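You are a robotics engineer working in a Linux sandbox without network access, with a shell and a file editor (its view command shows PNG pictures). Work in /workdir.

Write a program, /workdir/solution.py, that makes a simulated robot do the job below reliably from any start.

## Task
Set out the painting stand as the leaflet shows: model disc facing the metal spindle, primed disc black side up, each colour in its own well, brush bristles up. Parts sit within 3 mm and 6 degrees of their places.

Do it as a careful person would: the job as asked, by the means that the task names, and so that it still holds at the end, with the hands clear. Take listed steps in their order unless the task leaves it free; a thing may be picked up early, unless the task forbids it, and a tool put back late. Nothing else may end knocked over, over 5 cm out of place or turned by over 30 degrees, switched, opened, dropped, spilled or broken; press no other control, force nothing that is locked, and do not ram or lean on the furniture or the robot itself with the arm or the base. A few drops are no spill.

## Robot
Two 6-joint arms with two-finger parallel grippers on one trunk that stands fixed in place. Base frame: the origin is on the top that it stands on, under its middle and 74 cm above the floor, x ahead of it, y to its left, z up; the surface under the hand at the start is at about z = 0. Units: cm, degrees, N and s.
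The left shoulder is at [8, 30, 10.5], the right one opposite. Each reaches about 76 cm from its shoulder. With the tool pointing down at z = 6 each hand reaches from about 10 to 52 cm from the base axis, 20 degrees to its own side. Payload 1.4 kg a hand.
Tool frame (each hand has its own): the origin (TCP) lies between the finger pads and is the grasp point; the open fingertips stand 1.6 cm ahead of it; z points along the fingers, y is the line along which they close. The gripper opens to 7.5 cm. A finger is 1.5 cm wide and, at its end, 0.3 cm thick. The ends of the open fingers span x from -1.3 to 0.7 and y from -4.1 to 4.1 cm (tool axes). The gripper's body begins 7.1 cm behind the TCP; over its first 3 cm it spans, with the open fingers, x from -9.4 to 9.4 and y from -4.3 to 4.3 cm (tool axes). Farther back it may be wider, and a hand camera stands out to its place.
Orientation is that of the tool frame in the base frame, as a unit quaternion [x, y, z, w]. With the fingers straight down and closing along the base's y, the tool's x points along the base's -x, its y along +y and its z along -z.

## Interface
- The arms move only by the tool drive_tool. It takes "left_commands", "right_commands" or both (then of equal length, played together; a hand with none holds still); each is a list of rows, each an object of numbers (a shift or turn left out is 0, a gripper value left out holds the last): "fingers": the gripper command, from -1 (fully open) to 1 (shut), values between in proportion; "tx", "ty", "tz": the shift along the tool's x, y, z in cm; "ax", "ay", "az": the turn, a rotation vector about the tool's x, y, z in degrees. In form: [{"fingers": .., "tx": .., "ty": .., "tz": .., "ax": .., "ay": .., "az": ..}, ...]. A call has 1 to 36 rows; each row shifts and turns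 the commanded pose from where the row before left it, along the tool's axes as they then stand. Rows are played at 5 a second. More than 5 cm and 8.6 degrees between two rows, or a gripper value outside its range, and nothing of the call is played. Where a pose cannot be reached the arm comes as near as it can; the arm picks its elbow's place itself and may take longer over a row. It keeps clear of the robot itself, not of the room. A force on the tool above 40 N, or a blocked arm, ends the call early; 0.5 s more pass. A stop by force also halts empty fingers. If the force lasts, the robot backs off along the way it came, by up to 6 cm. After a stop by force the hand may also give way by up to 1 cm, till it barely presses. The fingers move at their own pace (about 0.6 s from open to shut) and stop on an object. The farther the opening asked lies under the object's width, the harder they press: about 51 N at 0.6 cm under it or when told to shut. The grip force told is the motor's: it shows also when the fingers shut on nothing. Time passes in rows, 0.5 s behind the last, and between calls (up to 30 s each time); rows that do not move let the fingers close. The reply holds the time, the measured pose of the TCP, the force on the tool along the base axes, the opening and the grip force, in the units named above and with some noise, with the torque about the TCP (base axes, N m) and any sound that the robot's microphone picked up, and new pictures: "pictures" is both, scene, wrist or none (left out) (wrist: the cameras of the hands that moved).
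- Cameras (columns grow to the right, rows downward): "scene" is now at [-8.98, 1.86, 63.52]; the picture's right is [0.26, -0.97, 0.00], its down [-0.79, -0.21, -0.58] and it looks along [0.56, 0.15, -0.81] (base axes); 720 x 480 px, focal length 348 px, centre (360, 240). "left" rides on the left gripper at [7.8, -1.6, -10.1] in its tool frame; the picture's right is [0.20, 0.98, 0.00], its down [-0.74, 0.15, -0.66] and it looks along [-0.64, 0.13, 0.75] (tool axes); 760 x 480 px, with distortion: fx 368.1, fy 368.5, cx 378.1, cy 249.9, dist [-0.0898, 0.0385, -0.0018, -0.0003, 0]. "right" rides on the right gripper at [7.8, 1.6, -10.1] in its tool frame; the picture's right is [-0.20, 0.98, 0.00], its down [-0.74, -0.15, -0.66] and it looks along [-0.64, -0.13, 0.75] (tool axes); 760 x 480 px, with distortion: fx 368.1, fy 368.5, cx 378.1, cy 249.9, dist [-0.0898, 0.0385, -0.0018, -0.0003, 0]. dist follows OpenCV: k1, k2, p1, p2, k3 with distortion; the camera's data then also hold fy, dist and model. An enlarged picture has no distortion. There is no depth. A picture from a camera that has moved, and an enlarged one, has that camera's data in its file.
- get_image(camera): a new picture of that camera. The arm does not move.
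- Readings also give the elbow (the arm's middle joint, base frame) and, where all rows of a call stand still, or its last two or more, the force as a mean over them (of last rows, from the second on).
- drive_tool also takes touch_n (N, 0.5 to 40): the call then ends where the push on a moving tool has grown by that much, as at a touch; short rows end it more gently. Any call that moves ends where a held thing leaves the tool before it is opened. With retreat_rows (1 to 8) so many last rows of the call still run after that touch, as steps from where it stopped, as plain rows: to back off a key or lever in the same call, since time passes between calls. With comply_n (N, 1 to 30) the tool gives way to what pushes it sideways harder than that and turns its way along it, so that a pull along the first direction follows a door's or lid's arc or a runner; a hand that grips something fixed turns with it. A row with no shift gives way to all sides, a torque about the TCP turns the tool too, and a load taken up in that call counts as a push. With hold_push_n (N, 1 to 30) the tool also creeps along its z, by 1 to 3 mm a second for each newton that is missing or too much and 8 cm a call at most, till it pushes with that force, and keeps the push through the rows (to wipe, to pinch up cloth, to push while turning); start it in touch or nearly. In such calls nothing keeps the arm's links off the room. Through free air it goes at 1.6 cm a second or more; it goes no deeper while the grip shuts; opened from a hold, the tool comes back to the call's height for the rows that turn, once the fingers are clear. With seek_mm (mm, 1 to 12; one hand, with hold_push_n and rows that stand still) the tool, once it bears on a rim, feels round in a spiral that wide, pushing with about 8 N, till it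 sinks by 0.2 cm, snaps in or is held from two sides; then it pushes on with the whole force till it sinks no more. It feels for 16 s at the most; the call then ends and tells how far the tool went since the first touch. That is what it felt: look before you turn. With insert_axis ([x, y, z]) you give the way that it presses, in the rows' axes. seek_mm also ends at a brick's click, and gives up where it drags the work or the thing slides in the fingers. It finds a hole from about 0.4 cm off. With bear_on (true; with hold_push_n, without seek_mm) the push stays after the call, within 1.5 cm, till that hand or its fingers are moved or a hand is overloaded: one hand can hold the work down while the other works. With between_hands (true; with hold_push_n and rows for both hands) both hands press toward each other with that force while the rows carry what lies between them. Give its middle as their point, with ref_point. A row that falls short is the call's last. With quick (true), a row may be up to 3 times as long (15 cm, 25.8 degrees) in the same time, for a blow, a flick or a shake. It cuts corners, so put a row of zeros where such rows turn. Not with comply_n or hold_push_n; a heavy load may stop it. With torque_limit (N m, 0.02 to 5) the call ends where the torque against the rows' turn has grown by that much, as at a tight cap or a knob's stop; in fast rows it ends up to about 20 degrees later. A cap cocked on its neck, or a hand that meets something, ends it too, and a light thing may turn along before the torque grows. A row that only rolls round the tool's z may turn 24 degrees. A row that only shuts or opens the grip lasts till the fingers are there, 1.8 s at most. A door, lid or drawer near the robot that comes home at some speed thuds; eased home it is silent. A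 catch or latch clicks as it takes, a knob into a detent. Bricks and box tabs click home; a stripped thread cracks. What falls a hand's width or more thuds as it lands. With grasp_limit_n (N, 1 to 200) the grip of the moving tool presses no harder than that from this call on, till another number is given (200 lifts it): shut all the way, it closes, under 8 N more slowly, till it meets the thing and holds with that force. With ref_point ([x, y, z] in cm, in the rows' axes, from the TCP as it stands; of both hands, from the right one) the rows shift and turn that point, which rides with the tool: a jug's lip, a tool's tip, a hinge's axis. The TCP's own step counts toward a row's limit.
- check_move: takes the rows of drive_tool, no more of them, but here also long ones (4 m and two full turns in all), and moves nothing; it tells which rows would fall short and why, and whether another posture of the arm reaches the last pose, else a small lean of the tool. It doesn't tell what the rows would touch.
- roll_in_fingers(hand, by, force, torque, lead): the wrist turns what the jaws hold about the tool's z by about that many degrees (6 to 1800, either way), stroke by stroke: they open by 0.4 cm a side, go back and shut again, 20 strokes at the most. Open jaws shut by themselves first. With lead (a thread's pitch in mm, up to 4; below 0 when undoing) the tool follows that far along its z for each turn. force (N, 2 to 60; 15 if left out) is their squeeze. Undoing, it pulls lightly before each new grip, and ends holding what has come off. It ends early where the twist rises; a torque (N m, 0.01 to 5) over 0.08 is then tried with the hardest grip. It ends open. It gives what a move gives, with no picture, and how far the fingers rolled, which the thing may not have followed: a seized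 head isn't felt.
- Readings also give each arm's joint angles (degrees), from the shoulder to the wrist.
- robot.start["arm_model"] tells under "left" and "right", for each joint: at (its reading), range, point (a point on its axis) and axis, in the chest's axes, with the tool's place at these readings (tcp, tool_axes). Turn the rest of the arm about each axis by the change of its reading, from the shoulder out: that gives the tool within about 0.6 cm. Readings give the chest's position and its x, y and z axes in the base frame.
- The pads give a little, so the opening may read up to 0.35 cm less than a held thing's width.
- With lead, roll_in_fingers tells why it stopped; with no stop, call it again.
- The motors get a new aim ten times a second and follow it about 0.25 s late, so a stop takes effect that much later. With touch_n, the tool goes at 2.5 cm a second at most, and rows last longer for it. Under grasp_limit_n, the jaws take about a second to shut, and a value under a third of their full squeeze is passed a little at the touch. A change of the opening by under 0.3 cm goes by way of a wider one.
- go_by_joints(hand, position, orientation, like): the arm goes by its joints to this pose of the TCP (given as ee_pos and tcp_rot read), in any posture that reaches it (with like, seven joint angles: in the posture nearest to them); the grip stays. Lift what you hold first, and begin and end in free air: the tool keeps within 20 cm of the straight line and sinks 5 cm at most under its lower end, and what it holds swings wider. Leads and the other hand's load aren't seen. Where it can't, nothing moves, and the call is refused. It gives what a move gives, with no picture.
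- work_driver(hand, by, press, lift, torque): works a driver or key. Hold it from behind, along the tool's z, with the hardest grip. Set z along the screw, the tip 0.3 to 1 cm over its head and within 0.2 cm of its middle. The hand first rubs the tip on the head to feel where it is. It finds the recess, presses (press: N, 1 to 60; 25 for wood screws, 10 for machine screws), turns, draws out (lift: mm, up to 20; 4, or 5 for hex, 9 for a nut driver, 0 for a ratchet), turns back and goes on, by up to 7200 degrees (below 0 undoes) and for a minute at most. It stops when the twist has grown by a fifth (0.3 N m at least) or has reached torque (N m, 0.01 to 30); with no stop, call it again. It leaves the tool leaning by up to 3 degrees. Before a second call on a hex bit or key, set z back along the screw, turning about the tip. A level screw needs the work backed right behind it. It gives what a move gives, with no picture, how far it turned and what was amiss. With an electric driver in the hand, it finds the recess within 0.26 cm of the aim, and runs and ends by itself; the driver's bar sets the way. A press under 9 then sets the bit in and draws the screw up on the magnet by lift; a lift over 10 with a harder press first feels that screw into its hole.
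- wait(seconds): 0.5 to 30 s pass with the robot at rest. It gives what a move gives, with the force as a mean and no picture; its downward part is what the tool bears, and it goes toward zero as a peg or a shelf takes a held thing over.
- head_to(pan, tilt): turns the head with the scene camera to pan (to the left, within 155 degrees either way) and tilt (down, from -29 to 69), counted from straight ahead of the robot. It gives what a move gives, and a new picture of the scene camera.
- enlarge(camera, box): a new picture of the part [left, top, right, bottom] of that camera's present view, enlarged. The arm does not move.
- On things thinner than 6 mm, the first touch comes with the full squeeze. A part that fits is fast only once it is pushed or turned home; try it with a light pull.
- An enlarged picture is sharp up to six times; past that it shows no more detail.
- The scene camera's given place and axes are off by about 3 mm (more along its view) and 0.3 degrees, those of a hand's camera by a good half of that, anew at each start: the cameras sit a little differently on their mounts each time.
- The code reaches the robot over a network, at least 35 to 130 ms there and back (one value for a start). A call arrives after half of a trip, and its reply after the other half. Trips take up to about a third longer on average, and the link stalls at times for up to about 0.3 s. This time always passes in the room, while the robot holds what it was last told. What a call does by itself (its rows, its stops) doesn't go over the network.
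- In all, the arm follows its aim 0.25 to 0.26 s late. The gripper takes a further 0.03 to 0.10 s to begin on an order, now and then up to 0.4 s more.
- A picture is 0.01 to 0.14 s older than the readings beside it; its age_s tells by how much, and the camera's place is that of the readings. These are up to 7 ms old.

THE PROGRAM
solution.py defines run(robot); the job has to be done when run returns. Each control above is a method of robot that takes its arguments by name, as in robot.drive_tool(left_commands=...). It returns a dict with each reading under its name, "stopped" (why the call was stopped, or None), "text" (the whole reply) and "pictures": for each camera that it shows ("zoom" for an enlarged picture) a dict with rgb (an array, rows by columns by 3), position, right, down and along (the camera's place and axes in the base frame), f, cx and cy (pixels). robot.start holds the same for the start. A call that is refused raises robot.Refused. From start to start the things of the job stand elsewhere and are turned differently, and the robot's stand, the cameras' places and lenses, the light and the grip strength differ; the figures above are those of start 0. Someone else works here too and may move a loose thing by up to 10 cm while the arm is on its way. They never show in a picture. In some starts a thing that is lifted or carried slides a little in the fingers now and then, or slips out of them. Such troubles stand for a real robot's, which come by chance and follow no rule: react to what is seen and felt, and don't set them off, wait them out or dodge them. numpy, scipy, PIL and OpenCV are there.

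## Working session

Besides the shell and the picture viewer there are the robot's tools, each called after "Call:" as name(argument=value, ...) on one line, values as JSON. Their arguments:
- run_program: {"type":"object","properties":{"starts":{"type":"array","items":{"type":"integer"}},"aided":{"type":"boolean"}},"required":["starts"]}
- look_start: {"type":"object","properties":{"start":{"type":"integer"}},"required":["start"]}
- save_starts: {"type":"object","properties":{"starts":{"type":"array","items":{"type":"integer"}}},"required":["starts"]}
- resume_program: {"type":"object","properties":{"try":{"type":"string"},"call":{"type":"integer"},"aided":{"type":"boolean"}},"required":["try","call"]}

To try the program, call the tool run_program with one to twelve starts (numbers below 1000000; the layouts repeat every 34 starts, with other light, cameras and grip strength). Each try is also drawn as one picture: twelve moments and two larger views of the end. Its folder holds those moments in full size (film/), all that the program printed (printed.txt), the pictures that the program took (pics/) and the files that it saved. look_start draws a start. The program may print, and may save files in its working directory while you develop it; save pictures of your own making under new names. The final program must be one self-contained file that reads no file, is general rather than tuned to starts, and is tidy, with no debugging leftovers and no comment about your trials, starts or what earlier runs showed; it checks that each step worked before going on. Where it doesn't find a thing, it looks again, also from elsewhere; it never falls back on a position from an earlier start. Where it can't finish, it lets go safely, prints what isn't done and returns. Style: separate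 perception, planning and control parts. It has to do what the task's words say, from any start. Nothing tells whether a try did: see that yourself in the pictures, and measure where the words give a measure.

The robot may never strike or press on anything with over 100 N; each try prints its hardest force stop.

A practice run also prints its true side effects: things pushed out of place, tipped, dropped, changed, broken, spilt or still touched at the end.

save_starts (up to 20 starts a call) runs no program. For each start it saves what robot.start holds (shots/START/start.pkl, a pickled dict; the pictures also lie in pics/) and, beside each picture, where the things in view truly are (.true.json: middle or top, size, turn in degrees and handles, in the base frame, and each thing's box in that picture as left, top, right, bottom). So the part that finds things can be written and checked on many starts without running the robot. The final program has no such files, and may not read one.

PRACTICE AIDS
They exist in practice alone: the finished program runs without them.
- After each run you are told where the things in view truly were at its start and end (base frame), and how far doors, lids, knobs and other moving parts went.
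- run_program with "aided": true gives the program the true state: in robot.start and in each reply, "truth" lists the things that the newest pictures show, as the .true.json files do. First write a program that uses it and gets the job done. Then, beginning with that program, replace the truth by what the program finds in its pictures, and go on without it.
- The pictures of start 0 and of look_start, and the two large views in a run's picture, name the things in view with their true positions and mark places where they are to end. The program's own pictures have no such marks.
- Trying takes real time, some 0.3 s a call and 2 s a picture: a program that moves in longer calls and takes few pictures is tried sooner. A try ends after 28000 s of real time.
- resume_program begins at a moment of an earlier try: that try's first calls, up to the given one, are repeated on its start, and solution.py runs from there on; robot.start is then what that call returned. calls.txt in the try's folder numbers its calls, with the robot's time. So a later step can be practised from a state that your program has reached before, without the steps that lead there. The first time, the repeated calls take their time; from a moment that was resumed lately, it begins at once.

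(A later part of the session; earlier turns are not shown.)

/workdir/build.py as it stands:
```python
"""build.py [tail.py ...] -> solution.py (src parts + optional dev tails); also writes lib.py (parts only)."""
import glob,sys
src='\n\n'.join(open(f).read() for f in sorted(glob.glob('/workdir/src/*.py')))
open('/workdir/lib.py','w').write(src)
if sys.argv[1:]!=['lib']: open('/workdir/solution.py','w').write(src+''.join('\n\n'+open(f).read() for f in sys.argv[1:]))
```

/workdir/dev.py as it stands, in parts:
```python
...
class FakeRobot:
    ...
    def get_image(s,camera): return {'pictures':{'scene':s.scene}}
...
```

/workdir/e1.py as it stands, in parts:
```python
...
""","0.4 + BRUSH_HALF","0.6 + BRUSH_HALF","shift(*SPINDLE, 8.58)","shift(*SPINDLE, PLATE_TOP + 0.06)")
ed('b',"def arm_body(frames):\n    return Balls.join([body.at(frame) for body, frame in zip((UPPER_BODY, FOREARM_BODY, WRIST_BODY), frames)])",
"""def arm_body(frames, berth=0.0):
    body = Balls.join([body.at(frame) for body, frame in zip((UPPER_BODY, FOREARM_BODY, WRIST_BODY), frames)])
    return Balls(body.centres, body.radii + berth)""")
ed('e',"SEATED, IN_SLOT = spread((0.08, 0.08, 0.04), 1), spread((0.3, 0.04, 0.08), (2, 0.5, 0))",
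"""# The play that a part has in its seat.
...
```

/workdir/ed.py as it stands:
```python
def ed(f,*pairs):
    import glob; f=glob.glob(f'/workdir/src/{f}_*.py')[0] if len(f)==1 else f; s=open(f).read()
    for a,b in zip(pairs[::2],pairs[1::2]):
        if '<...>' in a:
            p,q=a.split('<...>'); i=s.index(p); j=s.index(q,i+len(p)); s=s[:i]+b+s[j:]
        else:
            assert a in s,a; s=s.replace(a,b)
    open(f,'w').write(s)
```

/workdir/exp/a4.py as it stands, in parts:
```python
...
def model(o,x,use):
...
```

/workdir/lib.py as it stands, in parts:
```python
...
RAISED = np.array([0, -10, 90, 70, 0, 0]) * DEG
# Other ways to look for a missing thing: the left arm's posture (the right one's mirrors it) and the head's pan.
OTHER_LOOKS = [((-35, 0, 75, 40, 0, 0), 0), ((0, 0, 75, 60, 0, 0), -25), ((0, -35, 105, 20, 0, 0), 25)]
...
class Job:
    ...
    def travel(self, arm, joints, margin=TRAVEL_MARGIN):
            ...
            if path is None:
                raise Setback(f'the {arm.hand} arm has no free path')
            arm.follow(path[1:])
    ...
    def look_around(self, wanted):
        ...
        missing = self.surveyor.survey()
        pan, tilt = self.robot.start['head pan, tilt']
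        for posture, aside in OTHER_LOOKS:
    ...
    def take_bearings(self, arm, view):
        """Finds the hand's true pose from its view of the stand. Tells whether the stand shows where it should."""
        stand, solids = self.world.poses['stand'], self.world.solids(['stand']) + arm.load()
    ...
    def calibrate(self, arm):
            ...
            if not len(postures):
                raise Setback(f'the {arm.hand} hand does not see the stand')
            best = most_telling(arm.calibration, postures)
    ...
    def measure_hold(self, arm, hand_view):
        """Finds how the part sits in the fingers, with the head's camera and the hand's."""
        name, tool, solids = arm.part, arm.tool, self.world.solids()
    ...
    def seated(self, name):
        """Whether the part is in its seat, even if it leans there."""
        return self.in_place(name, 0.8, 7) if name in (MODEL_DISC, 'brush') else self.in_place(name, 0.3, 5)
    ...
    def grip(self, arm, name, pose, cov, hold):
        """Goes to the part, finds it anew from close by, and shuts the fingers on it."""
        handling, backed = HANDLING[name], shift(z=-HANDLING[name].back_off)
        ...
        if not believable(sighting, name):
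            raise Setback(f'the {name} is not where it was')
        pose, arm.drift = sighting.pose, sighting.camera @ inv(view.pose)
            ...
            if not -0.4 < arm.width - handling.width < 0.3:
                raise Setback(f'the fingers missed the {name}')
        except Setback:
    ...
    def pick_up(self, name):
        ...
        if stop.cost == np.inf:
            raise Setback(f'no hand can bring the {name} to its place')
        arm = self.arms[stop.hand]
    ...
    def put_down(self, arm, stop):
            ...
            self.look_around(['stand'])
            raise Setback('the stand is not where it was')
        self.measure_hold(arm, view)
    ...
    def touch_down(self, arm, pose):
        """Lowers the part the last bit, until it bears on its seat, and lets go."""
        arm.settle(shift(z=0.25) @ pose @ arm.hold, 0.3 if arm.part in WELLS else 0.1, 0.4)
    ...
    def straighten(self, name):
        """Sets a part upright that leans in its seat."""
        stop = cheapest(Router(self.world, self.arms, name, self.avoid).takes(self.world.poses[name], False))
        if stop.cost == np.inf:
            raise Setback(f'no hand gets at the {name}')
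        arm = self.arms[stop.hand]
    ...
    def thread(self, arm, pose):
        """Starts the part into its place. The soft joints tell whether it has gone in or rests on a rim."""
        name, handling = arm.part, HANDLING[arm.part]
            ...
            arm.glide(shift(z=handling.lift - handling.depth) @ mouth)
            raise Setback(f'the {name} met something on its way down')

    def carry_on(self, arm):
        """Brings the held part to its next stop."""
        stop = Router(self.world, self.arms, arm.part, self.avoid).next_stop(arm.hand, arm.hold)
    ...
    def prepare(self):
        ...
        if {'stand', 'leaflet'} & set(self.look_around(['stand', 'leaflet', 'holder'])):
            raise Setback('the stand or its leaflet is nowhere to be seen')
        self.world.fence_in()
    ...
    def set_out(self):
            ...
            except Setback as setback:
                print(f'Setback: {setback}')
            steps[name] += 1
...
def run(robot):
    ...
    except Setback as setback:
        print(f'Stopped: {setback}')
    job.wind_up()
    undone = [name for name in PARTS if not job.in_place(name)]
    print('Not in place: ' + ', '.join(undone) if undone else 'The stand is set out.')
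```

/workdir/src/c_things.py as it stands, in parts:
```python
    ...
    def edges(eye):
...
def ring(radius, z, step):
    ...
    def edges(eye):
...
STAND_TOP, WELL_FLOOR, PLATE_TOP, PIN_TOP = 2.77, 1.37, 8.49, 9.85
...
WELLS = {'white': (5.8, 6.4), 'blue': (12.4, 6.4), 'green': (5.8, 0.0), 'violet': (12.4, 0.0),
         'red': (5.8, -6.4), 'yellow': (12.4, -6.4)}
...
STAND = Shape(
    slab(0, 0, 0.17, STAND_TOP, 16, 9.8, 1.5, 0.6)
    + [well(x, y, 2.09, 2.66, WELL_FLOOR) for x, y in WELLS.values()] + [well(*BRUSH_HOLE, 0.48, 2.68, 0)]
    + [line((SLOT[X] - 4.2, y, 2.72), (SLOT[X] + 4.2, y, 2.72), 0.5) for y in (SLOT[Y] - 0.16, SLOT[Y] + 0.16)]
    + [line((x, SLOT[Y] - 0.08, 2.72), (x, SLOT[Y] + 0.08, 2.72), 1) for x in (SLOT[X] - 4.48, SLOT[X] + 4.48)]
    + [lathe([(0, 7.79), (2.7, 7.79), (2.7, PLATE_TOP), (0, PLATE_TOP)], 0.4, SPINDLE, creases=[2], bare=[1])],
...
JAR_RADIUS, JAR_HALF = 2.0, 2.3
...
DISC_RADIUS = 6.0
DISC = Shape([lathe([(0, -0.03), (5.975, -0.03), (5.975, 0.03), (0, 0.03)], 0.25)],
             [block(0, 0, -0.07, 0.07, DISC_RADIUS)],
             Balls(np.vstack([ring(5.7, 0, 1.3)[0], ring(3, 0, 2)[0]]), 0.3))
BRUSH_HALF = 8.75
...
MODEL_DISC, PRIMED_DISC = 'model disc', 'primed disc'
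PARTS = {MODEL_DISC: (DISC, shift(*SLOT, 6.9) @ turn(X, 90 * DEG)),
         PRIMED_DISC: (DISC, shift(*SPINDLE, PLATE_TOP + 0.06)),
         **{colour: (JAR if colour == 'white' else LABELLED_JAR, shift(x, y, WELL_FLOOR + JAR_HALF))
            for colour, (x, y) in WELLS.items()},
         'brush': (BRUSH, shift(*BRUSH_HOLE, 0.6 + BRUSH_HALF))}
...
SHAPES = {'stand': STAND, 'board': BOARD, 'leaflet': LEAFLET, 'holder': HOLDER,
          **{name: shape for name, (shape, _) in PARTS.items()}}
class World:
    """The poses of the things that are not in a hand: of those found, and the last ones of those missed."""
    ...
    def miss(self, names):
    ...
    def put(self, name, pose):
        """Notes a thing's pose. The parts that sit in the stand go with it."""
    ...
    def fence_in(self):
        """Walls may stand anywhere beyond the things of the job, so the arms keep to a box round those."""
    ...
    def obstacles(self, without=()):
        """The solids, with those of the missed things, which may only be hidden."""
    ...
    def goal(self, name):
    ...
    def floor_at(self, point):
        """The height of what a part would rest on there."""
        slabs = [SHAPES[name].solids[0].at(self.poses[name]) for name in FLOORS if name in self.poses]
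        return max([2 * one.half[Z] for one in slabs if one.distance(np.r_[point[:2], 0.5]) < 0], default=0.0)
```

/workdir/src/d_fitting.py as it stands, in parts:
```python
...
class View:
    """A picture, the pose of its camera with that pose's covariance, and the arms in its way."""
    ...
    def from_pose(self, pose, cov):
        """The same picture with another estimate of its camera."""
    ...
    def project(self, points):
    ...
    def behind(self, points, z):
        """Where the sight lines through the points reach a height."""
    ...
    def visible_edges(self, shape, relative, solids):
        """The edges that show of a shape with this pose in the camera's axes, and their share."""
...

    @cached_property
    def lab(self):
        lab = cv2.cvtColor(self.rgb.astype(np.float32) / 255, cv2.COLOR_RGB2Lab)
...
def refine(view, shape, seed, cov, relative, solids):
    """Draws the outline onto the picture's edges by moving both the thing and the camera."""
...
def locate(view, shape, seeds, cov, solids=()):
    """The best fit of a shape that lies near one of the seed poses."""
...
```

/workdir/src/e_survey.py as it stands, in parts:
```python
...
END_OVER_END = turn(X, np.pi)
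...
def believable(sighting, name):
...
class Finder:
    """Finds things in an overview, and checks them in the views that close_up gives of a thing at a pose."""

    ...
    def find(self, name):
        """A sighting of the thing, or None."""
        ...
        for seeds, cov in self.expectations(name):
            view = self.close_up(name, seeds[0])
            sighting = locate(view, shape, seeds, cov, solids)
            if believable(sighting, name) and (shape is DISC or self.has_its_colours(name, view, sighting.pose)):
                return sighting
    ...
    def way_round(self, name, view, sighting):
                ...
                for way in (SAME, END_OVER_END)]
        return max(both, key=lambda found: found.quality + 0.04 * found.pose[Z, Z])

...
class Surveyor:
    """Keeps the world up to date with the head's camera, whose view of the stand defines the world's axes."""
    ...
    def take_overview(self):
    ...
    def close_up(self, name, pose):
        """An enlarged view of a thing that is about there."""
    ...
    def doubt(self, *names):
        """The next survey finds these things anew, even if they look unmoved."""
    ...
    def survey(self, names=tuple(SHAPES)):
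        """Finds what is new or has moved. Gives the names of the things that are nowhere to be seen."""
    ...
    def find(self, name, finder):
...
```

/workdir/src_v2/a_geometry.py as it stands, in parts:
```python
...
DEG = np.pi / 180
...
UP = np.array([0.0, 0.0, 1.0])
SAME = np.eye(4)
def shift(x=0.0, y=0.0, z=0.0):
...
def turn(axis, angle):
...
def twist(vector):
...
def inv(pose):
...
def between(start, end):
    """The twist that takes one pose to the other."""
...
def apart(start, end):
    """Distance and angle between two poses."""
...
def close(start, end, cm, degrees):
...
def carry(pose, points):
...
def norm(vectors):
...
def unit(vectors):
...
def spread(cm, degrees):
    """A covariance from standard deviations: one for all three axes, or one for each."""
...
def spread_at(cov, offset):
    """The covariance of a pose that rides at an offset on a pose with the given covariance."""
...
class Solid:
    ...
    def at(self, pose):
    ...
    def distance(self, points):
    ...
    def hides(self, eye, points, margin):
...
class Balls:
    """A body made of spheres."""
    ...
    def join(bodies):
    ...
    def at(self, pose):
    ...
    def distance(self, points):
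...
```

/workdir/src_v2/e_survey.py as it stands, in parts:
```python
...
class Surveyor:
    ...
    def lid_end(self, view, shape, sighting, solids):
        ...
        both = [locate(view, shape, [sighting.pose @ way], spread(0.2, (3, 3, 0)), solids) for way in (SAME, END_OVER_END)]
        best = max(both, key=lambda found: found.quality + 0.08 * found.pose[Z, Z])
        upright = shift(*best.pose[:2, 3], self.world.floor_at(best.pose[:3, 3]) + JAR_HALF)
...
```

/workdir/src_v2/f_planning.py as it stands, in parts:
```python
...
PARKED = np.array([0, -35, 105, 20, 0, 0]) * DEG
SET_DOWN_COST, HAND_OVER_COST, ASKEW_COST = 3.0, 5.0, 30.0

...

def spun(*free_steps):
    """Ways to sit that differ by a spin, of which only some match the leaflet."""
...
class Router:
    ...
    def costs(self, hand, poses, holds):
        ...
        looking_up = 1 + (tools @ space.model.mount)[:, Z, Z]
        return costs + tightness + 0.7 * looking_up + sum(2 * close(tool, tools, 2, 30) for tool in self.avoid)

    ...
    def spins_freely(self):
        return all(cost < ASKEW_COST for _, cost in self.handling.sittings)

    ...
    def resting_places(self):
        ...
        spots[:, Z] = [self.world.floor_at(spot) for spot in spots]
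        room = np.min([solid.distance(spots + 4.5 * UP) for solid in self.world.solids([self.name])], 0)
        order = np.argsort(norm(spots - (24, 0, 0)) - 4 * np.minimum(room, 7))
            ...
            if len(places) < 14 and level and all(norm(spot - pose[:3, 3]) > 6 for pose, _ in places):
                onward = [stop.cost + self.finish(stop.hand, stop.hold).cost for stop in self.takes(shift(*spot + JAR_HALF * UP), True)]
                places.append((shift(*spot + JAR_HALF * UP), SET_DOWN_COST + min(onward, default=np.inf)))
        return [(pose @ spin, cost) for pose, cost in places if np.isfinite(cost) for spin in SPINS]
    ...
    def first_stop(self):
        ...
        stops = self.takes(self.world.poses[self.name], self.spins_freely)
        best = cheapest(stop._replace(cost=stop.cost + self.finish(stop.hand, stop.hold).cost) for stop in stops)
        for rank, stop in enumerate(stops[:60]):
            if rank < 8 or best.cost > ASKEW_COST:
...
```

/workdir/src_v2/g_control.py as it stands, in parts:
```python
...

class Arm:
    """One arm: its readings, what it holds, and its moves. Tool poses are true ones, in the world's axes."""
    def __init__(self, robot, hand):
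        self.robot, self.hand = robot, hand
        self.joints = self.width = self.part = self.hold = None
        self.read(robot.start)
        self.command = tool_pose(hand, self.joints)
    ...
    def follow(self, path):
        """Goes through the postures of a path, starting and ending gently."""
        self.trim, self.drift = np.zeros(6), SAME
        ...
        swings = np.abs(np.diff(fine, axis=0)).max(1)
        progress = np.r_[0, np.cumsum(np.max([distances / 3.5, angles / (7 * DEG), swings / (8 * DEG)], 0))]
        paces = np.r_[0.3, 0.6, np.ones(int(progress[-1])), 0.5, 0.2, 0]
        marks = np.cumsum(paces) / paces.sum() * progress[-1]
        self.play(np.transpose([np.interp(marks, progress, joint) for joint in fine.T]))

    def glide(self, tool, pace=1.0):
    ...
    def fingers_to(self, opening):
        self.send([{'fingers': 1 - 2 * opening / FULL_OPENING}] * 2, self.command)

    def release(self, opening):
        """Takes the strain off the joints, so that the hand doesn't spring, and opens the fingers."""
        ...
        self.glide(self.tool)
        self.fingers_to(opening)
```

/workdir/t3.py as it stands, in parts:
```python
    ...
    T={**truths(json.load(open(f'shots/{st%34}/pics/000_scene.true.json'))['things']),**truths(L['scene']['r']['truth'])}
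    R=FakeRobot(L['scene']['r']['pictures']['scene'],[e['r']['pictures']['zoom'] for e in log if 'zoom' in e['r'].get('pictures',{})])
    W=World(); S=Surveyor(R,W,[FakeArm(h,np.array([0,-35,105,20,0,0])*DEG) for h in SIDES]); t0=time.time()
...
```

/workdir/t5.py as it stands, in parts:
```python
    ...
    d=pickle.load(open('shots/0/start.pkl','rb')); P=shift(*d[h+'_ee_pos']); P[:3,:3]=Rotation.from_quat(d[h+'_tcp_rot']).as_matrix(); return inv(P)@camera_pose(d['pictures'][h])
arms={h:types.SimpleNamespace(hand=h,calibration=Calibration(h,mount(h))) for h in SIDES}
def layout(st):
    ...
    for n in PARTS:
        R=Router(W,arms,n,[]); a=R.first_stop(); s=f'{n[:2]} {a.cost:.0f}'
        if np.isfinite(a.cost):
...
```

```bash
cd /workdir && python3 - <<'E'
from ed import ed
ed('e','''            view = self.close_up(name, seeds[0])
            sighting = locate(view, shape, seeds, cov, solids)
            if believable(sighting, name) and (shape''','''            view = self.close_up(name, seeds)
            sighting = locate(view, shape, seeds, cov, solids)
            if believable(sighting, name) and (shape''',
'''            view = self.close_up(name, seeds[0])
''','''            view = self.close_up(name, seeds if name in PARTS else seeds[:1])
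''',
'''    def close_up(self, name, pose):<...>        middle = np.clip(''','''    def close_up(self, name, poses):
        """An enlarged view that shows a thing at any of these poses."""
        view = self.overview
        points = SHAPES[name].edges((inv(poses[0]) @ view.pose)[:3, 3])[0]
        pixels = view.project(np.vstack([carry(pose, points) for pose in poses]))
        half = np.array([3, 2]) * int(np.clip(np.max((np.ptp(pixels, axis=0) + 24) / (6, 4)), 20, view.size[1] // 4))
''','close_up gives of a thing at a pose','close_up gives of a thing at some poses','0.04 * found.pose[Z, Z]','0.08 * found.pose[Z, Z]')
ed('c','''        slabs = [SHAPES''','''        if 'stand' in self.poses and any(norm(self.goal(colour)[:2, 3] - point[:2]) < 1.2 for colour in WELLS):
            return WELL_FLOOR
        slabs = [SHAPES''')

ed('f','''def spun(*free_steps):''','''def tip_holds(tilts, heights):
    """Holds with the very ends of the fingers, for a thin rod that lies on the table."""
    return [(hold, 1.0) for tilt in tilts
            for hold, _ in axial_holds([tilt], heights, 1.42 + 0.32 * abs(np.tan((tilt - 90) * DEG)))]


def pinch_holds():
    """Holds on a disc that lies flat, on either side: one fingertip in its hole and one at its rim."""
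    return [(side @ shift(0, 3.28, -1.78) @ turn(Z, way), 0.0) for side in (SAME, END_OVER_END) for way in (0, np.pi)]


def spun(*free_steps):''',
'''# how far its middle is above its foot, and its weight in N.<...>def cheapest''','''# how far its middle is above its foot, its weight in N, and how far the fingertips go on to touch the table.
Handling = namedtuple('Handling', 'holds sittings width opening depth lift back_off foot weight sink', defaults=[0.0])
ANY_SPIN = spun(*range(len(SPINS)))
JAR_HANDLING = Handling(
    axial_holds(range(-30, 51, 10), [1.25]) + axial_holds((-105, -90, -75, -60, 55, 65, 75, 90, 105), (-1.1, 0.9), 0.4),
    ANY_SPIN, 2 * JAR_RADIUS, 5.7, STAND_TOP - WELL_FLOOR, 5.5, 5.5, JAR_HALF, 0.75)
HANDLING = {
    MODEL_DISC: Handling(rim_holds(4.3), spun(0), 0.12, 3.2, 1.7, 3.2, 3.8, DISC_RADIUS, 0.15),
    PRIMED_DISC: Handling(
        rim_holds(4.85),
        ANY_SPIN + [(shift(z=0.2) @ way @ turn(X, 4 * DEG) @ spin, 1.0) for way in SPINS[::3] for spin in SPINS],
        0.12, 3.2, 1.25, 3.2, 3.6, 0.0, 0.15),
    'brush': Handling([(hold, 0.0) for hold, _ in axial_holds([*range(-120, -29, 15), *range(30, 121, 15)], (-3, 0, 2.5))],
                      spun(0, 12), 0.85, 3.6, 2.2, 3.6, 4.5, BRUSH_HALF, 0.08),
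    **dict.fromkeys(WELLS, JAR_HANDLING)}
# How a part is taken that has fallen so that none of its usual holds is free.
FALLEN = {
    **{disc: HANDLING[disc]._replace(holds=pinch_holds(), sittings=[], width=5.44, opening=6.25, sink=0.5)
       for disc in (MODEL_DISC, PRIMED_DISC)},
    'brush': HANDLING['brush']._replace(holds=tip_holds((-120, -90, -60, 45, 60, 90, 120), (-3, 0, 2.5)), sink=0.4),
    **dict.fromkeys(WELLS, JAR_HANDLING._replace(holds=axial_holds(range(150, 231, 20), [-1.4])))}


''',
'''class Space:<...>        for count in (0, 120, 400):''','''def joint_distances(joints, others):
    """Roughly how far the arm moves between each posture of a stack and each of the others."""
    return norm((joints[..., None, :] - np.reshape(others, (-1, 6))) * JOINT_LEVERS)


class Space:
    """What one arm, with its fingers so far open and with a load, has to keep clear of."""

    def __init__(self, arm, room, obstacles, other_arm, opening, load=None):
        self.model, self.balked = arm.calibration, arm.balked
        self.room, self.obstacles, self.other_arm = room, obstacles, other_arm
        self.hand = Balls.join([hand_body(arm.hand, opening)] + ([load] if load else []))

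    def body(self, joints):
        frames = self.model.links(joints)
        return Balls.join([arm_body(frames), self.hand.at(frames[3])])

    def gaps(self, joints):
        """For a stack of postures: each sphere's distance from things and from the arms, and the least it needs."""
        body = self.body(joints)
        shoulder, upper, hand = 3, len(UPPER_BODY.radii) + 5, len(self.hand.radii)
        centres, radii = body.centres[:, shoulder:], body.radii[shoulder:]
        things = np.min([-self.room.distance(centres)] + [thing.distance(centres) for thing in self.obstacles], 0)
        arms = self.other_arm.distance(centres)
        own = Balls(body.centres[:, :upper], body.radii[:upper] - BERTH / 2).distance(centres[:, -hand:])
        arms[:, -hand:] = np.minimum(arms[:, -hand:], own)
        return things - radii - 100 * ~steerable(joints)[:, None], arms - radii, 0.15 + 0.25 * np.minimum(radii, 2)

    def slacks(self, joints):
        things, arms, needs = self.gaps(joints)
        return np.minimum(things, arms - BERTH) - needs

    def slack(self, joints):
        return self.slacks(joints).min(-1)

    def tightness(self, joints):
        """A cost for coming close to things or to the arms; too close, it is infinite."""
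        things, arms, needs = self.gaps(joints)
        ratio, crowding = (things / needs).min(-1), np.maximum(BERTH + needs - arms, 0).max(-1)
        return np.where((ratio > 1) & (arms.min(-1) > 0), 3 / np.maximum(ratio, 1) + CROWDING_COST * crowding, np.inf)

    def path(self, start, goal, margin=TRAVEL_MARGIN):
        """Postures that lead to the goal, from a lazily checked roadmap, or None. The margin tapers at the ends."""
        ends, rng = np.array([start, goal]), np.random.default_rng(len(self.balked))
        at_ends = np.minimum(self.slacks(ends) - 0.15, 0)
        shunned = np.minimum(joint_distances(ends, self.balked).min(0) - 0.1, SHUNNED)

        def clear(joints):
            least = np.minimum(margin, (at_ends + 0.15 * joint_distances(joints, ends)[..., None]).min(1))
            return (self.slacks(joints) > least).all(1) & (joint_distances(joints, self.balked) > shunned).all(1)

''',
'''SET_DOWN_COST, HAND_OVER_COST, ASKEW_COST = 3.0, 5.0, 30.0''','''SHUNNED = 6.0  # So far an arm keeps from a posture at which it was stopped before.
SET_DOWN_COST, HAND_OVER_COST, CROWDING_COST, BALKED_COST, ASKEW_COST = 3.0, 5.0, 12.0, 15.0, 30.0''',
'''def lookouts(space, stand, margin):<...>def most_telling''','''def lookouts(space, target, margin):
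    """Postures from which the hand's camera has a good view of a place, the nearest first."""
    joints = random_postures(150000)
    joints = joints[joint_room(joints).min(1) > 4 * DEG]
    cameras = space.model.links(joints)[3] @ space.model.mount
    sight = (inv(cameras) @ target)[:, :3, 3]
    good = (unit(sight) @ unit(np.array([0, -0.3, 1])) > 0.92) & (cameras[:, Z, 3] > 0.55 * norm(sight))
    joints, far = joints[good], norm(sight[good])
    free = space.slack(joints) > margin
    return joints[free][np.argsort(far[free])]


def lowest_posture(space, shape, hold):
    """The posture that brings a held part lowest onto a free spot of the table."""
    tools = space.model.links(random_postures(150000))[3]
    tools = tools[(np.abs(tools[:, :3, 3] - (28, 0, 5)) < (14, 24, 8)).all(1)]
    part = shape.balls.at(tools @ inv(hold))
    tools[:, Z, 3] -= (part.centres[..., Z] - part.radii).min(1) - 0.4
    joints = space.model.joints_for(tools)
    return joints[np.argmin((tools @ inv(hold))[:, Z, 3] + 0.1 * strain(joints) - 100 * np.minimum(space.slack(joints), 0))]


''',
'''    def __init__(self, world, arms, name, avoid):<...>    def costs(''','''    def __init__(self, world, arms, name, handling, avoid):
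        """The handling is that of the first hand. Tool poses like those to avoid cost more."""
        self.world, self.name, self.shape, self.handling, self.avoid = world, name, SHAPES[name], handling, avoid
        self.spaces = {hand: Space(arm, world.room, world.obstacles([name]), arms[OTHER_HAND[hand]].body(PARKED),
                                   handling.opening) for hand, arm in arms.items()}
        self.holds = [(hold, cost) for hold, cost in handling.holds
                      if all(palm_body(hand).at(hold).gap(self.shape.balls) > 0.3 for hand in SIDES)]
        self.onward = self if handling is HANDLING[name] else Router(world, arms, name, HANDLING[name], avoid)
        self.known_finishes = {}

''',
'''        return costs + tightness + 0.7 * looking_up + sum(''','''        costs += BALKED_COST * (joint_distances(postures, space.balked) < SHUNNED).any(0).sum(-1)
        return costs + tightness + 0.7 * looking_up + sum(''',
'''        return all(cost < ASKEW_COST for _, cost in self.handling.sittings)''','''        return max((cost for _, cost in self.handling.sittings), default=np.inf) < ASKEW_COST''',
'''for solid in self.world.solids([self.name])], 0)''','''for solid in self.world.obstacles([self.name])], 0)''',
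'''                onward = [stop.cost + self.finish(stop.hand, stop.hold).cost for stop in self.takes(shift(*spot + JAR_HALF * UP), True)]
                places.append((shift(*spot + JAR_HALF * UP), SET_DOWN_COST + min(onward, default=np.inf)))''',
'''                pose = shift(*spot + JAR_HALF * UP)
                places.append((pose, SET_DOWN_COST + self.onward.direct(self.onward.takes(pose, True)).cost))''',
'''    @cached_property
    def spins_freely''','''    def direct(self, stops):
        """Of these ways to take the part, the best from which the same hand puts it in its place."""
        return cheapest(stop._replace(cost=stop.cost + self.finish(stop.hand, stop.hold).cost) for stop in stops)

    @cached_property
    def spins_freely''',
'''        best = cheapest(stop._replace(cost=stop.cost + self.finish(stop.hand, stop.hold).cost) for stop in stops)
        for rank''','''        best = self.direct(stops)
        for rank''',
'''        giver, taker = self.spaces[hand], self.spaces[OTHER_HAND[hand]]<...>        best = np.argsort(onward)''','''        giver, taker = self.spaces[hand], self.onward.spaces[OTHER_HAND[hand]]
        (joints, tools), (holds, onward) = self.meetings[hand][:2], self.onward.meetings[OTHER_HAND[hand]][2:]
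        holds, onward = holds[np.isfinite(onward)], onward[np.isfinite(onward)]
        giver_shut = hand_body(hand, self.handling.width).at(hold)
        taker_shut = hand_body(OTHER_HAND[hand], self.onward.handling.width).at(holds)
        gaps = np.min([[taker.hand.at(holds @ back).gap(giver_shut), taker_shut.gap(giver.hand.at(hold @ back)),
                        taker_shut.gap(giver_shut)] for back in (SAME, shift(z=-3))], (0, 1))
        onward = np.where(gaps > 0.45, onward + 2 / np.maximum(gaps, 0.45), np.inf)
''')

ed('g','''class Arm:''','''class Balk(Setback):
    """An arm was stopped, or did not get to where it was sent."""


class Arm:''',
'''        self.joints = self.width = self.part = self.hold = None
''','''        self.joints = self.width = self.part = self.hold = self.handling = None
        self.balked = []
''',
'''    def body(self, berth=0.0):<...>    def load(''','''    def body(self, joints=None):
        """The arm as it stands, or in another posture."""
        frames = self.calibration.links(self.joints if joints is None else joints)
        return Balls.join([arm_body(frames), hand_body(self.hand, self.width).at(self.drift @ frames[3])])

''',
'''    def send(self, rows, command):<...>    def hold_still''','''    def send(self, rows, command, posture, tolerance):
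        """Plays rows that end at the command, and checks that the arm has come about to the posture."""
        try:
            reply = self.robot.drive_tool(**{f'{self.hand}_commands': rows})
        except self.robot.Refused as refusal:
            raise Balk(f'a move was refused: {refusal}') from refusal
        self.read(reply)
        self.command = command
        cut_short = reply['stopped'] or 'out of reach' in reply['text']
        arrived = close(tool_pose(self.hand, posture), tool_pose(self.hand, self.joints), 0.6 if cut_short else tolerance, 7)
        if cut_short or not arrived:
            self.hold_still(reply)
        if self.part and (self.width < self.handling.width - 0.5 or 'left the tool' in reply['text']):
            lost, self.part = self.part, None
            raise Setback(f'the {lost} slipped out of the fingers')
        if reply['stopped'] or not arrived:
            raise Balk(reply['stopped'] or f'the {self.hand} arm fell short')

''',
'''    def play(self, postures):<...>    def follow(''','''    def play(self, postures, tolerance=2.5):
        """Goes through the postures, one in each row, leading the joints by their friction and their sag."""
        lead = JOINT_TRAIL * np.tanh(np.diff([self.joints, *postures], axis=0) / (0.04 * DEG)) + self.trim
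        lead -= sag(self.hand, postures, self.handling.weight if self.part else 0)
        poses = tool_pose(self.hand, np.clip(postures + lead, JOINT_LOW - 1.4 * DEG, JOINT_HIGH + 1.4 * DEG))
        for chunk in np.array_split(range(len(poses)), np.ceil(len(poses) / ROWS_PER_CALL)):
            steps = between(np.array([self.command, *poses[chunk[:-1]]]), poses[chunk]) / np.repeat([1, DEG], 3)
            try:
                self.send([dict(zip(ROW_KEYS, step)) for step in steps.tolist()], poses[chunk[-1]], postures[chunk[-1]], tolerance)
            except Balk:
                self.balked.append(postures[:self.reached(postures) + 2][-1])
                raise

    def reached(self, postures):
        return joint_distances(self.joints, postures).argmin()

''',
'''        """Goes through the postures of a path, starting and ending gently."""''','''        """Goes through the postures of a path, starting and ending gently. Where it is stopped, it backs off."""''',
'''        progress = np.r_[0, np.cumsum(np.max([distances / 3.5,''','''        progress = np.r_[0, np.cumsum(np.max([distances / (2.0 if self.part else 3.5),''',
'''        self.play(np.transpose([np.interp(marks, progress, joint) for joint in fine.T]))
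''','''        postures = np.transpose([np.interp(marks, progress, joint) for joint in fine.T])
        try:
            self.play(postures, 1.2)
        except Balk:
            self.play(postures[self.reached(postures)::-1][:6])
            raise
''',
'''] * 2, self.command)''','''] * 2, self.command, self.joints, 2.5)''',
'''    def release(self, opening):''','''    def release(self):''','''        self.fingers_to(opening)
''','''        self.fingers_to(self.handling.opening)
''')
ed('b','''def arm_body(frames, berth=0.0):<...>class Calibration''','''def arm_body(frames):
    return Balls.join([body.at(frame) for body, frame in zip((UPPER_BODY, FOREARM_BODY, WRIST_BODY), frames)])


''')
E
cat > src/h_job.py <<'E'
# ======================================================================================
# The job
# ======================================================================================

RAISED = np.array([0, -10, 90, 70, 0, 0]) * DEG
# Other ways to look for a missing thing: the left arm's posture (the right one's mirrors it) and the head's pan.
OTHER_LOOKS = [((-35, 0, 75, 40, 0, 0), 0), ((0, 0, 75, 60, 0, 0), -25), ((0, -35, 105, 20, 0, 0), 25)]
MIRROR = {'left': np.ones(6), 'right': np.array([-1, 1, 1, 1, -1, -1])}
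FIXED = spread(0.005, 0.01)
# How far a part may have slid between the pads: not at all, a little or far, each with its credit.
SLIDES = [(spread((cm, 0.03, cm), (0.5, degrees, 0.5)), credit)
          for cm, degrees, credit in ((0.1, 0.6, 1.0), (0.4, 5, 0.88), (1.4, 17, 0.8))]
CALIBRATION_VIEWS, STEPS_PER_PART, ROUNDS, STRAIGHTENINGS = 7, 24, 3, 6
# Where a part is aimed, from the middle of its place, after so many misses.
AIMS = np.vstack([np.zeros((2, 3)), ring(0.17, 0, 1)[0][[0, 6, 3, 9]], ring(0.3, 0, 1)[0][1::2]])
LEANERS = ('brush', MODEL_DISC)


class Job:
    def __init__(self, robot):
        self.robot, self.world = robot, World()
        self.arms = {hand: Arm(robot, hand) for hand in SIDES}
        self.surveyor = Surveyor(robot, self.world, self.arms.values())
        self.misses, self.avoid = Counter(), []

    # ---- Moving about

    def space(self, arm):
        other = self.arms[OTHER_HAND[arm.hand]]
        load = SHAPES[arm.part].balls.at(inv(arm.hold)) if arm.part else None
        return Space(arm, self.world.room, self.world.obstacles() + other.load(), other.body(), arm.width, load)

    def router(self, name, handling):
        return Router(self.world, self.arms, name, handling, self.avoid)

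    def travel(self, arm, joints, margin=TRAVEL_MARGIN):
        if np.abs(joints - arm.joints).max() > 1.5 * DEG:
            paths = (self.space(arm).path(arm.joints, joints, room) for room in (margin, 0.3))
            path = next((path for path in paths if path is not None), None)
            if path is None:
                arm.balked.append(joints)
                raise Setback(f'the {arm.hand} arm has no free path')
            arm.follow(path[1:])

    def park(self):
        for arm in sorted(self.arms.values(), key=lambda arm: arm.part is not None):
            self.travel(arm, PARKED)

    # ---- Looking

    def look_around(self, wanted):
        """Surveys the table; while a wanted thing is missing, also from elsewhere. Tells whether all are found."""
        self.park()
        missing = self.surveyor.survey()
        for posture, aside in OTHER_LOOKS:
            if set(missing) & set(wanted):
                missing = self.look_past_arms(missing, posture, aside)
        for spot in self.surveyor.blind_spots():
            sought = [name for name in PARTS if name in wanted and name not in self.world.poses]
            if sought and all(arm.calibration.sightings for arm in self.arms.values()):
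                self.look_by_hand(sought, spot)
        self.park()
        return all(name in self.world.poses for name in wanted)

    def look_past_arms(self, names, posture, aside):
        pan, tilt = self.robot.start['head pan, tilt']
        for arm in self.arms.values() if self.world.room else ():
            joints = np.array(posture) * DEG * MIRROR[arm.hand]
            if self.space(arm).slack(joints[None])[0] > 3:
                self.travel(arm, joints, 3)
        if aside:
            self.robot.head_to(pan=pan + aside, tilt=tilt)
        missing = self.surveyor.survey(names)
        if aside:
            self.robot.head_to(pan=pan, tilt=tilt)
            self.surveyor.take_overview()
        return missing

    def look_by_hand(self, names, spot):
        for arm in self.arms.values():
            posture = peephole(self.space(arm), spot)
            if posture is not None and not self.world.poses.keys() >= set(names):
                self.travel(arm, posture, 3)
                self.surveyor.search(self.hand_view(arm), names)
                self.travel(arm, PARKED, 2)

    def hand_view(self, arm):
        picture = self.robot.get_image(camera=arm.hand)['pictures'][arm.hand]
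        arm.drift = SAME
        return View(picture, *arm.calibration.camera(arm.joints), [each.body() for each in self.arms.values()])

    def take_bearings(self, arm, view):
        """Finds the hand's true pose from its view of the stand. Tells whether the stand shows where it should."""
        stand, solids = self.world.poses['stand'], self.world.solids(['stand']) + arm.load()
        sighting = locate(view, STAND, [stand], FIXED, solids)
        if sighting.quality < 0.65 or sighting.shown < 0.1:
            return False
        unbiased = view.from_pose(sighting.camera, spread(2, 5))
        alone = refine(unbiased, STAND, stand, FIXED, inv(sighting.camera) @ stand, solids)
        arm.calibration.learn(arm.joints, alone.camera, alone.camera_cov)
        arm.drift = sighting.camera @ inv(arm.calibration.camera(arm.joints)[0])
        return True

    def calibrate(self, arm):
        postures = lookouts(self.space(arm), self.world.poses['stand'], 3.5)[:80]
        while len(arm.calibration.sightings) < CALIBRATION_VIEWS:
            if not len(postures) or 'stand' not in self.world.poses:
                raise Setback(f'the {arm.hand} hand does not see the stand')
            best = most_telling(arm.calibration, postures)
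            with suppress(Setback):
                self.travel(arm, postures[best], 3)
                if not self.take_bearings(arm, self.hand_view(arm)):
                    self.look_around(['stand'])
            postures = np.delete(postures, best, 0)
        self.travel(arm, PARKED, 2)

    def stand_is_there(self):
        stand = self.world.poses['stand']
        solids = self.world.solids(['stand']) + [solid for arm in self.arms.values() for solid in arm.load()]
        sighting = locate(self.surveyor.close_up('stand', [stand]), STAND, [stand], FIXED, solids)
        return sighting.quality > 0.6 or sighting.shown < 0.1

    def measure_hold(self, arm, hand_view):
        """Finds how the part sits in the fingers, with the head's camera and the hand's."""
        name, shape, tool, solids = arm.part, SHAPES[arm.part], arm.tool, self.world.solids()
        hand_view = hand_view.from_pose(tool @ arm.calibration.mount, spread(0.07, 0.15))
        head_view = self.surveyor.close_up(name, [arm.part_pose])
        head_view = head_view.from_pose(head_view.pose, spread_at(spread(0.08, 0.2), inv(tool) @ head_view.pose))
        findings = []
        for (slide, credit), views in product(SLIDES, permutations((hand_view, head_view))):
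            pose, cov, drift, score = arm.part_pose, spread_at(slide, inv(arm.hold)), arm.drift, 0
            for view in views:
                sighting = locate(view, shape, [pose], cov, solids)
                if sighting.quality > 0.62 and sighting.shown > 0.15:
                    pose, cov = sighting.pose, sighting.cov + spread(0.02, 0.1)
                    unslid = view.visible_edges(shape, inv(view.pose) @ arm.part_pose, solids)[2]
                    score += (sighting.quality - 0.5) * min(sighting.shown, unslid) * credit
                    if view is head_view:
                        drift = view.pose @ inv(sighting.camera) @ drift
            findings.append((score, pose, drift))
        score, pose, drift = max(findings, key=lambda finding: finding[0])
        if not score and shape is DISC:
            self.lay_aside(arm)
            raise Setback(f'the {name} does not show in the fingers')
        arm.hold, arm.drift = inv(pose @ turn(Z, between(pose, arm.part_pose)[5])) @ tool, drift

    def in_place(self, name, cm=0.3, degrees=6):
        if name not in self.world.poses or 'stand' not in self.world.poses:
            return False
        offset = inv(self.world.goal(name)) @ self.world.poses[name]
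        return norm(offset[:3, 3]) < cm and offset[Z, Z] > np.cos(degrees * DEG)

    def seated(self, name):
        """Whether the part is in its seat, even if it leans there."""
        return self.in_place(name, 0.8, 8) if name in LEANERS else self.in_place(name)

    # ---- Handling

    def grip(self, arm, name, handling, pose, cov, hold):
        """Goes to the part, finds it anew from close by, and shuts the fingers on it."""
        arm.handling, backed = handling, shift(z=-handling.back_off)
        self.surveyor.doubt(name)
        arm.fingers_to(handling.opening)
        self.travel(arm, arm.calibration.joints_for(pose @ hold @ backed))
        self.avoid.append(pose @ hold)
        view = self.hand_view(arm)
        sighting = locate(view, SHAPES[name], [pose], cov + spread(0.12, 0.2), self.world.solids([name]))
        if not believable(sighting, name):
            raise Setback(f'the {name} is not where it was')
        pose, arm.drift = sighting.pose, sighting.camera @ inv(view.pose)
        try:
            arm.glide(pose @ hold @ backed @ shift(z=1))
            if handling.sink:
                arm.settle(pose @ hold @ shift(z=-0.4), 0.1)
                arm.glide(shift(z=-handling.sink) @ pose @ hold, 0.2)
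            else:
                arm.settle(pose @ hold, 0.15)
            arm.fingers_to(0)
            if not -0.4 < arm.width - handling.width < 0.3:
                raise Setback(f'the fingers missed the {name}')
        except Setback:
            self.let_go(arm)
            raise
        self.avoid.pop()
        # The pads square the part up, so only the errors in their plane stay.
        arm.part, arm.hold = name, hold @ twist(between(pose @ hold, arm.tool) * (1, 0, 1, 0, 1, 0))
        self.world.poses.pop(name, None)

    @staticmethod
    def let_go(arm):
        arm.release()
        arm.glide(arm.tool @ shift(z=-arm.handling.back_off))

    def pick_up(self, name):
        for handling in (HANDLING[name], FALLEN[name]):
            stop = self.router(name, handling).first_stop()
            if stop.cost < np.inf:
                self.grip(self.arms[stop.hand], name, handling, stop.pose, 4 * self.surveyor.covs[name], stop.hold)
                self.lift(self.arms[stop.hand])
                return
        raise DeadEnd(f'no hand can bring the {name} to its place')

    def lift(self, arm):
        """Lifts the part clear of where it was, or else puts it back."""
        pose, tool = arm.part_pose, arm.tool
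        with suppress(Balk):
            arm.glide(shift(z=arm.handling.lift) @ tool)
        if (arm.tool - tool)[Z, 3] < min(arm.handling.lift, 3.6) - 0.8:
            self.avoid.append(tool)
            self.touch_down(arm, pose)
            raise Setback(f'the {arm.hand} hand cannot rise from there')

    def hand_over(self, giver, stop):
        name, taker = giver.part, self.arms[OTHER_HAND[giver.hand]]
        self.travel(giver, giver.calibration.joints_for(stop.pose @ stop.hold))
        self.measure_hold(giver, self.hand_view(giver))
        if close(inv(giver.hold), inv(stop.hold), 0.5, 4):
            self.grip(taker, name, HANDLING[name], giver.part_pose, spread(0.1, (1, 1, 0)), stop.partner)
            self.let_go(giver)

    def put_down(self, arm, stop):
        at_goal = apart(stop.pose, self.world.goal(arm.part))[0] < 1
        self.travel(arm, arm.calibration.joints_for(shift(z=arm.handling.lift) @ stop.pose @ stop.hold))
        view = self.hand_view(arm)
        if not self.take_bearings(arm, view) and at_goal and not self.stand_is_there():
            self.world.miss(['stand'])
            raise Setback('the stand is not where it was')
        self.measure_hold(arm, view)
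        if close(inv(arm.hold), inv(stop.hold), 0.5, 4):
            try:
                if at_goal:
                    self.thread(arm, stop.pose)
                self.touch_down(arm, stop.pose)
            except Setback:
                if arm.part:
                    arm.glide(shift(z=arm.handling.lift) @ stop.pose @ arm.hold)
                raise

    def thread(self, arm, pose):
        """Starts the part into its place. The soft joints tell whether it has gone in or rests on a rim."""
        name, handling = arm.part, arm.handling
        mouth = shift(*AIMS[self.misses[name] % len(AIMS)] + handling.depth * UP) @ pose @ arm.hold
        foot = inv(pose @ arm.hold) @ shift(z=-handling.foot) @ pose
        arm.glide(shift(z=1) @ mouth)
        arm.settle(shift(z=0.35) @ mouth, 0.1, 0.4, foot)
        arm.glide(shift(z=-1.05) @ mouth, 0.3)
        if (arm.tool @ foot - mouth @ foot)[Z, 3] > -0.6:
            self.misses[name] += 1
            raise Setback(f'the {name} met something on its way down')

    def touch_down(self, arm, pose):
        """Lowers the part the last bit, until it bears on its seat, and lets go."""
        arm.settle(shift(z=0.25) @ pose @ arm.hold, 0.1 if arm.part in LEANERS else 0.3, 0.4)
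        for depth in (0.2, 0.45, 0.8):
            aim = shift(z=-depth) @ pose @ arm.hold
            arm.glide(aim, 0.2)
            if (arm.tool - aim)[Z, 3] > 0.13:
                break
        self.world.put(arm.part, arm.part_pose)
        self.let_go(arm)

    def straighten(self, name):
        """Sets a part upright that leans in its seat."""
        stop = cheapest(self.router(name, HANDLING[name]).takes(self.world.poses[name], False))
        if stop.cost == np.inf:
            raise DeadEnd(f'no hand gets at the {name}')
        self.grip(self.arms[stop.hand], name, HANDLING[name], stop.pose, 4 * self.surveyor.covs[name], stop.hold)
        self.touch_down(self.arms[stop.hand], self.world.goal(name))

    def carry_on(self, arm):
        """Brings the held part to its next stop."""
        self.travel(self.arms[OTHER_HAND[arm.hand]], PARKED)
        stop = self.router(arm.part, arm.handling).next_stop(arm.hand, arm.hold)
        if stop.cost == np.inf:
            self.lay_aside(arm)
        elif stop.partner is None:
            self.put_down(arm, stop)
        else:
            self.hand_over(arm, stop)

    def lay_aside(self, arm):
        self.travel(arm, lowest_posture(self.space(arm), SHAPES[arm.part], arm.hold))
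        self.touch_down(arm, shift(z=-0.4) @ arm.part_pose)

    # ---- The whole

    def prepare(self):
        for arm in self.arms.values():
            kept = arm.joints * (1, 0, 0, 0, 0, 1)
            arm.follow([RAISED + kept, PARKED + kept, PARKED])
        if not self.look_around(['stand', 'leaflet']):
            raise DeadEnd('the stand or its leaflet is nowhere to be seen')
        self.world.fence_in()
        self.look_around(SHAPES)
        self.world.fence_in()
        for arm in self.arms.values():
            self.calibrate(arm)

    def step_toward_place(self, name):
        """Takes the next step with a part. Tells whether it is seen in its seat."""
        carrier = next((arm for arm in self.arms.values() if arm.part), None)
        if carrier and 'stand' in self.world.poses:
            self.carry_on(carrier)
        elif not self.look_around(['stand'] if carrier else ['stand', name]):
            raise DeadEnd(f'the stand or the {name} is nowhere to be seen')
        elif not carrier and not self.seated(name):
            self.pick_up(name)
        else:
            return not carrier
        return False

    def bring(self, name):
        for _ in range(STEPS_PER_PART):
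            try:
                if self.step_toward_place(name):
                    return
            except Setback as setback:
                print(f'Setback: {setback}')
                if isinstance(setback, DeadEnd):
                    break
                if isinstance(setback, Balk):
                    self.surveyor.survey()
        self.clear_hands()

    def tidy_up(self):
        """Checks every part afresh, and straightens those that lean."""
        for turns_left in reversed(range(STRAIGHTENINGS + 1)):
            with suppress(Setback):
                self.surveyor.doubt(*LEANERS)
                self.look_around(['stand'])
                leaning = [name for name in LEANERS if self.seated(name) and not self.in_place(name, 0.22)]
                if not leaning or not turns_left:
                    return
                self.straighten(leaning[0])

    def set_out(self):
        for _ in range(ROUNDS):
            for name in PARTS:
                if not self.seated(name):
                    self.bring(name)
            self.tidy_up()
            if all(self.seated(name) for name in PARTS):
                return

    def clear_hands(self):
        for arm in self.arms.values() if self.world.room else ():
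            with suppress(Setback):
                if arm.part:
                    self.lay_aside(arm)
                self.travel(arm, PARKED)


def run(robot):
    job = Job(robot)
    try:
        job.prepare()
        job.set_out()
    except Setback as setback:
        print(f'Stopped: {setback}')
    job.clear_hands()
    undone = [name for name in PARTS if not job.in_place(name)]
    print('Not in place: ' + ', '.join(undone) if undone else 'The stand is set out.')
E
python3 - <<'E'
from ed import ed
ed('g','''class Arm:''','''class DeadEnd(Setback):
    """Trying again would not help, as things stand."""


class Arm:''')
ed('f','''def lowest_posture(''','''def peephole(space, spot):
    """A posture from which the hand's camera sees a spot and what is round it, or None."""
    for joints in lookouts(space, shift(*spot), 3.5):
        eye = (space.model.links(joints)[3] @ space.model.mount)[:3, 3]
        if norm(eye - spot) > 24 and not any(solid.hides(eye, spot[None], -0.5)[0] for solid in space.obstacles):
            return joints
    return None


def lowest_posture(''')
ed('e','''    def looks_unmoved(''','''    def blind_spots(self):
        """The middles of the larger areas that the head cannot see: behind the discs, the shoulders and the post."""
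        tall = [self.world.poses[disc][:3, 3] + 2 * UP for disc in (MODEL_DISC, PRIMED_DISC) if disc in self.world.poses]
        return self.overview.behind(np.array(tall + [arm_base(hand)[:3, 3] + 4 * UP for hand in SIDES]), 3.5)

    def search(self, view, names):
        """Looks for things in a picture from a hand."""
        finder = Finder(self.world, view, lambda *_: view)
        for name in names:
            if name not in self.world.poses:
                self.find(name, finder)

    def looks_unmoved(''','behind the discs, the shoulders and the post','behind the discs and the shoulders')
E
python3 build.py lib && sed -i "s/arms={h:types.SimpleNamespace(hand=h,calibration=Calibration(h,mount(h))) for h in SIDES}/arms={h:Arm.__new__(Arm) for h in SIDES}\nfor h,a in arms.items(): a.__dict__.update(hand=h,calibration=Calibration(h,mount(h)),balked=[],width=7.5,drift=SAME,joints=PARKED,part=None)/; s/R=Router(W,arms,n,\[\])/R=Router(W,arms,n,HANDLING[n],[])/" t5.py && export OMP_NUM_THREADS=1 && (python3 t3.py 35 40 47 48 52 54 55 59 60 66 > v/t3.txt 2>&1 & python3 t5.py 20 21 13 26 28 30 16 3; wait; cut -c1-420 v/t3.txt)
```

```text
20 mo 2R pr 5L wh 2R bl 3R gr 3R vi 2R re 2R ye 19Rt br 2R 7s
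21 mo 2L pr 4L wh 3R bl 2R gr 3R vi 2R re 2R ye 3R br 2R 2s
13 mo 2L pr 9Lh wh 16Rh bl 3R gr 2L vi 2L re 3L ye 5R br 2L 11s
26 mo 3L pr 9Lh wh 4R bl 3L gr 2L vi 3L re 4L ye 3L br 2L 6s
28 mo 2L pr 9Lh wh 4L bl 3L gr 4R vi 3L re 3L ye 3R br 2L 5s
30 mo 3L pr 9Lh wh 4R bl 3R gr 3L vi 3R re 5L ye 3R br 2R 5s
16 mo 2L pr 5L wh 3R bl 3R gr 3L vi 6R re 4R ye 8Rt br 2R 5s
3 mo 2R pr 5L wh 3R bl 3R gr 2R vi 2R re 16Rh ye 2R br 2R 6s
35 [] 14 12 [] sta 0.98 0.2 0 | boa 0.89 0.3 1 | lea 0.73 0.3 0 | hol 0.94 0.1 0 | mod 1.0 0.94 0.3 0 | pri 1.0 0.3 0 | whi 0.92 0.3 1 | blu 0.9 0.3 0 | gre 0.88 0.3 0 | vio 0.87 0.2 0 | red 0.91 0.2 0 | yel 0.88 0.4 0 | bru 0.95 0.3 0
40 [] 14 9 [] sta 0.98 0.5 0 | boa 0.69 0.4 0 | lea 0.71 0.4 0 | hol 0.96 0.6 1 | mod 0.99 0.93 0.6 1 | pri 0.99 0.6 1 | whi 0.82 0.7 0 | blu 0.85 0.5 0 | gre 0.89 0.3 0 | vio 0.85 0.7 21 | red 0.79 0.5 0 | yel 0.87 0.5 0 | bru 0.96 0.4 0
47 [] 14 12 [] sta 0.99 0.5 1 | boa 0.74 0.4 0 | lea 0.71 0.7 1 | hol 0.62 0.6 180 | mod 1.0 0.5 0 | pri 1.0 1.0 0.5 0 | whi 0.9 0.4 180 | blu 0.85 0.4 0 | gre 0.92 0.4 0 | vio 0.89 0.5 0 | red 0.87 0.4 0 | yel 0.85 0.4 0 | bru 0.97 0.5 0
48 [] 15 11 [] sta 0.99 0.3 0 | boa 0.91 0.3 0 | lea 0.67 0.3 0 | hol 0.98 0.3 0 | mod 1.0 0.97 0.3 0 | pri 1.0 0.3 0 | whi 0.38 0.85 0.5 0 | blu 0.87 0.4 0 | gre 0.89 0.4 0 | vio 0.86 0.4 0 | red 0.88 0.7 32 | yel 0.92 0.4 0 | bru 0.93 0.2 3
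52 [] 14 11 [] sta 0.97 0.3 0 | boa 0.93 0.3 0 | lea 0.73 0.4 0 | hol 0.92 0.3 180 | mod 0.92 0.2 1 | pri 0.92 0.99 0.1 1 | whi 0.9 0.3 1 | blu 0.9 0.5 8 | gre 0.87 0.3 0 | vio 0.89 0.3 0 | red 0.87 0.2 0 | yel 0.89 0.3 0 | bru 0.97 0.4 0
54 ['green', 'red'] 19 13 [] sta 0.97 0.2 0 | boa 0.74 0.3 0 | lea 0.73 0.2 0 | hol 0.99 0.2 180 | mod 1.0 0.3 0 | pri 1.0 1.0 0.3 0 | whi 0.02 0.86 0.15 0.8 0.16 0.21 0.86 0.86 55.4 24 | blu 0.86 0.3 0 | vio 0.87 0.3 0 | yel 0.85 0.3 0 | bru 0.91 0.3 0
55 [] 15 14 [] sta 0.96 0.3 0 | boa 0.91 0.3 0 | lea 0.78 0.4 0 | hol 0.98 0.3 0 | mod 0.99 0.97 0.3 0 | pri 0.99 0.2 0 | whi 0.42 0.79 0.2 0 | blu 0.9 0.3 0 | gre 0.87 0.3 0 | vio 0.86 0.3 0 | red 0.91 0.3 0 | yel 0.88 0.3 0 | bru 0.92 0.4 0
59 [] 14 14 [] sta 0.96 0.5 1 | boa 0.88 0.4 0 | lea 0.64 0.4 0 | hol 0.98 0.4 180 | mod 0.98 0.4 0 | pri 0.98 0.99 0.4 0 | whi 0.85 0.6 0 | blu 0.85 0.6 0 | gre 0.9 0.6 0 | vio 0.87 0.5 0 | red 0.76 0.6 0 | yel 0.87 0.7 0 | bru 0.89 0.4 0
60 [] 14 10 [] sta 0.97 0.3 0 | boa 0.75 0.4 0 | lea 0.71 0.3 0 | hol 0.61 0.4 0 | mod 1.0 1.0 0.3 0 | pri 1.0 0.4 0 | whi 0.83 0.5 0 | blu 0.93 0.4 1 | gre 0.88 0.4 0 | vio 0.91 0.3 0 | red 0.95 0.4 1 | yel 0.94 0.4 0 | bru 0.97 0.4 0
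66 [] 14 14 [] sta 0.98 0.2 0 | boa 0.87 0.3 0 | lea 0.77 0.2 1 | hol 0.98 0.3 179 | mod 0.97 0.3 1 | pri 0.97 0.99 0.3 1 | whi 0.88 0.1 0 | blu 0.86 0.3 1 | gre 0.91 0.2 0 | vio 0.91 0.1 0 | red 0.88 0.2 0 | yel 0.88 0.3 0 | bru 0.92 0.3 0
```

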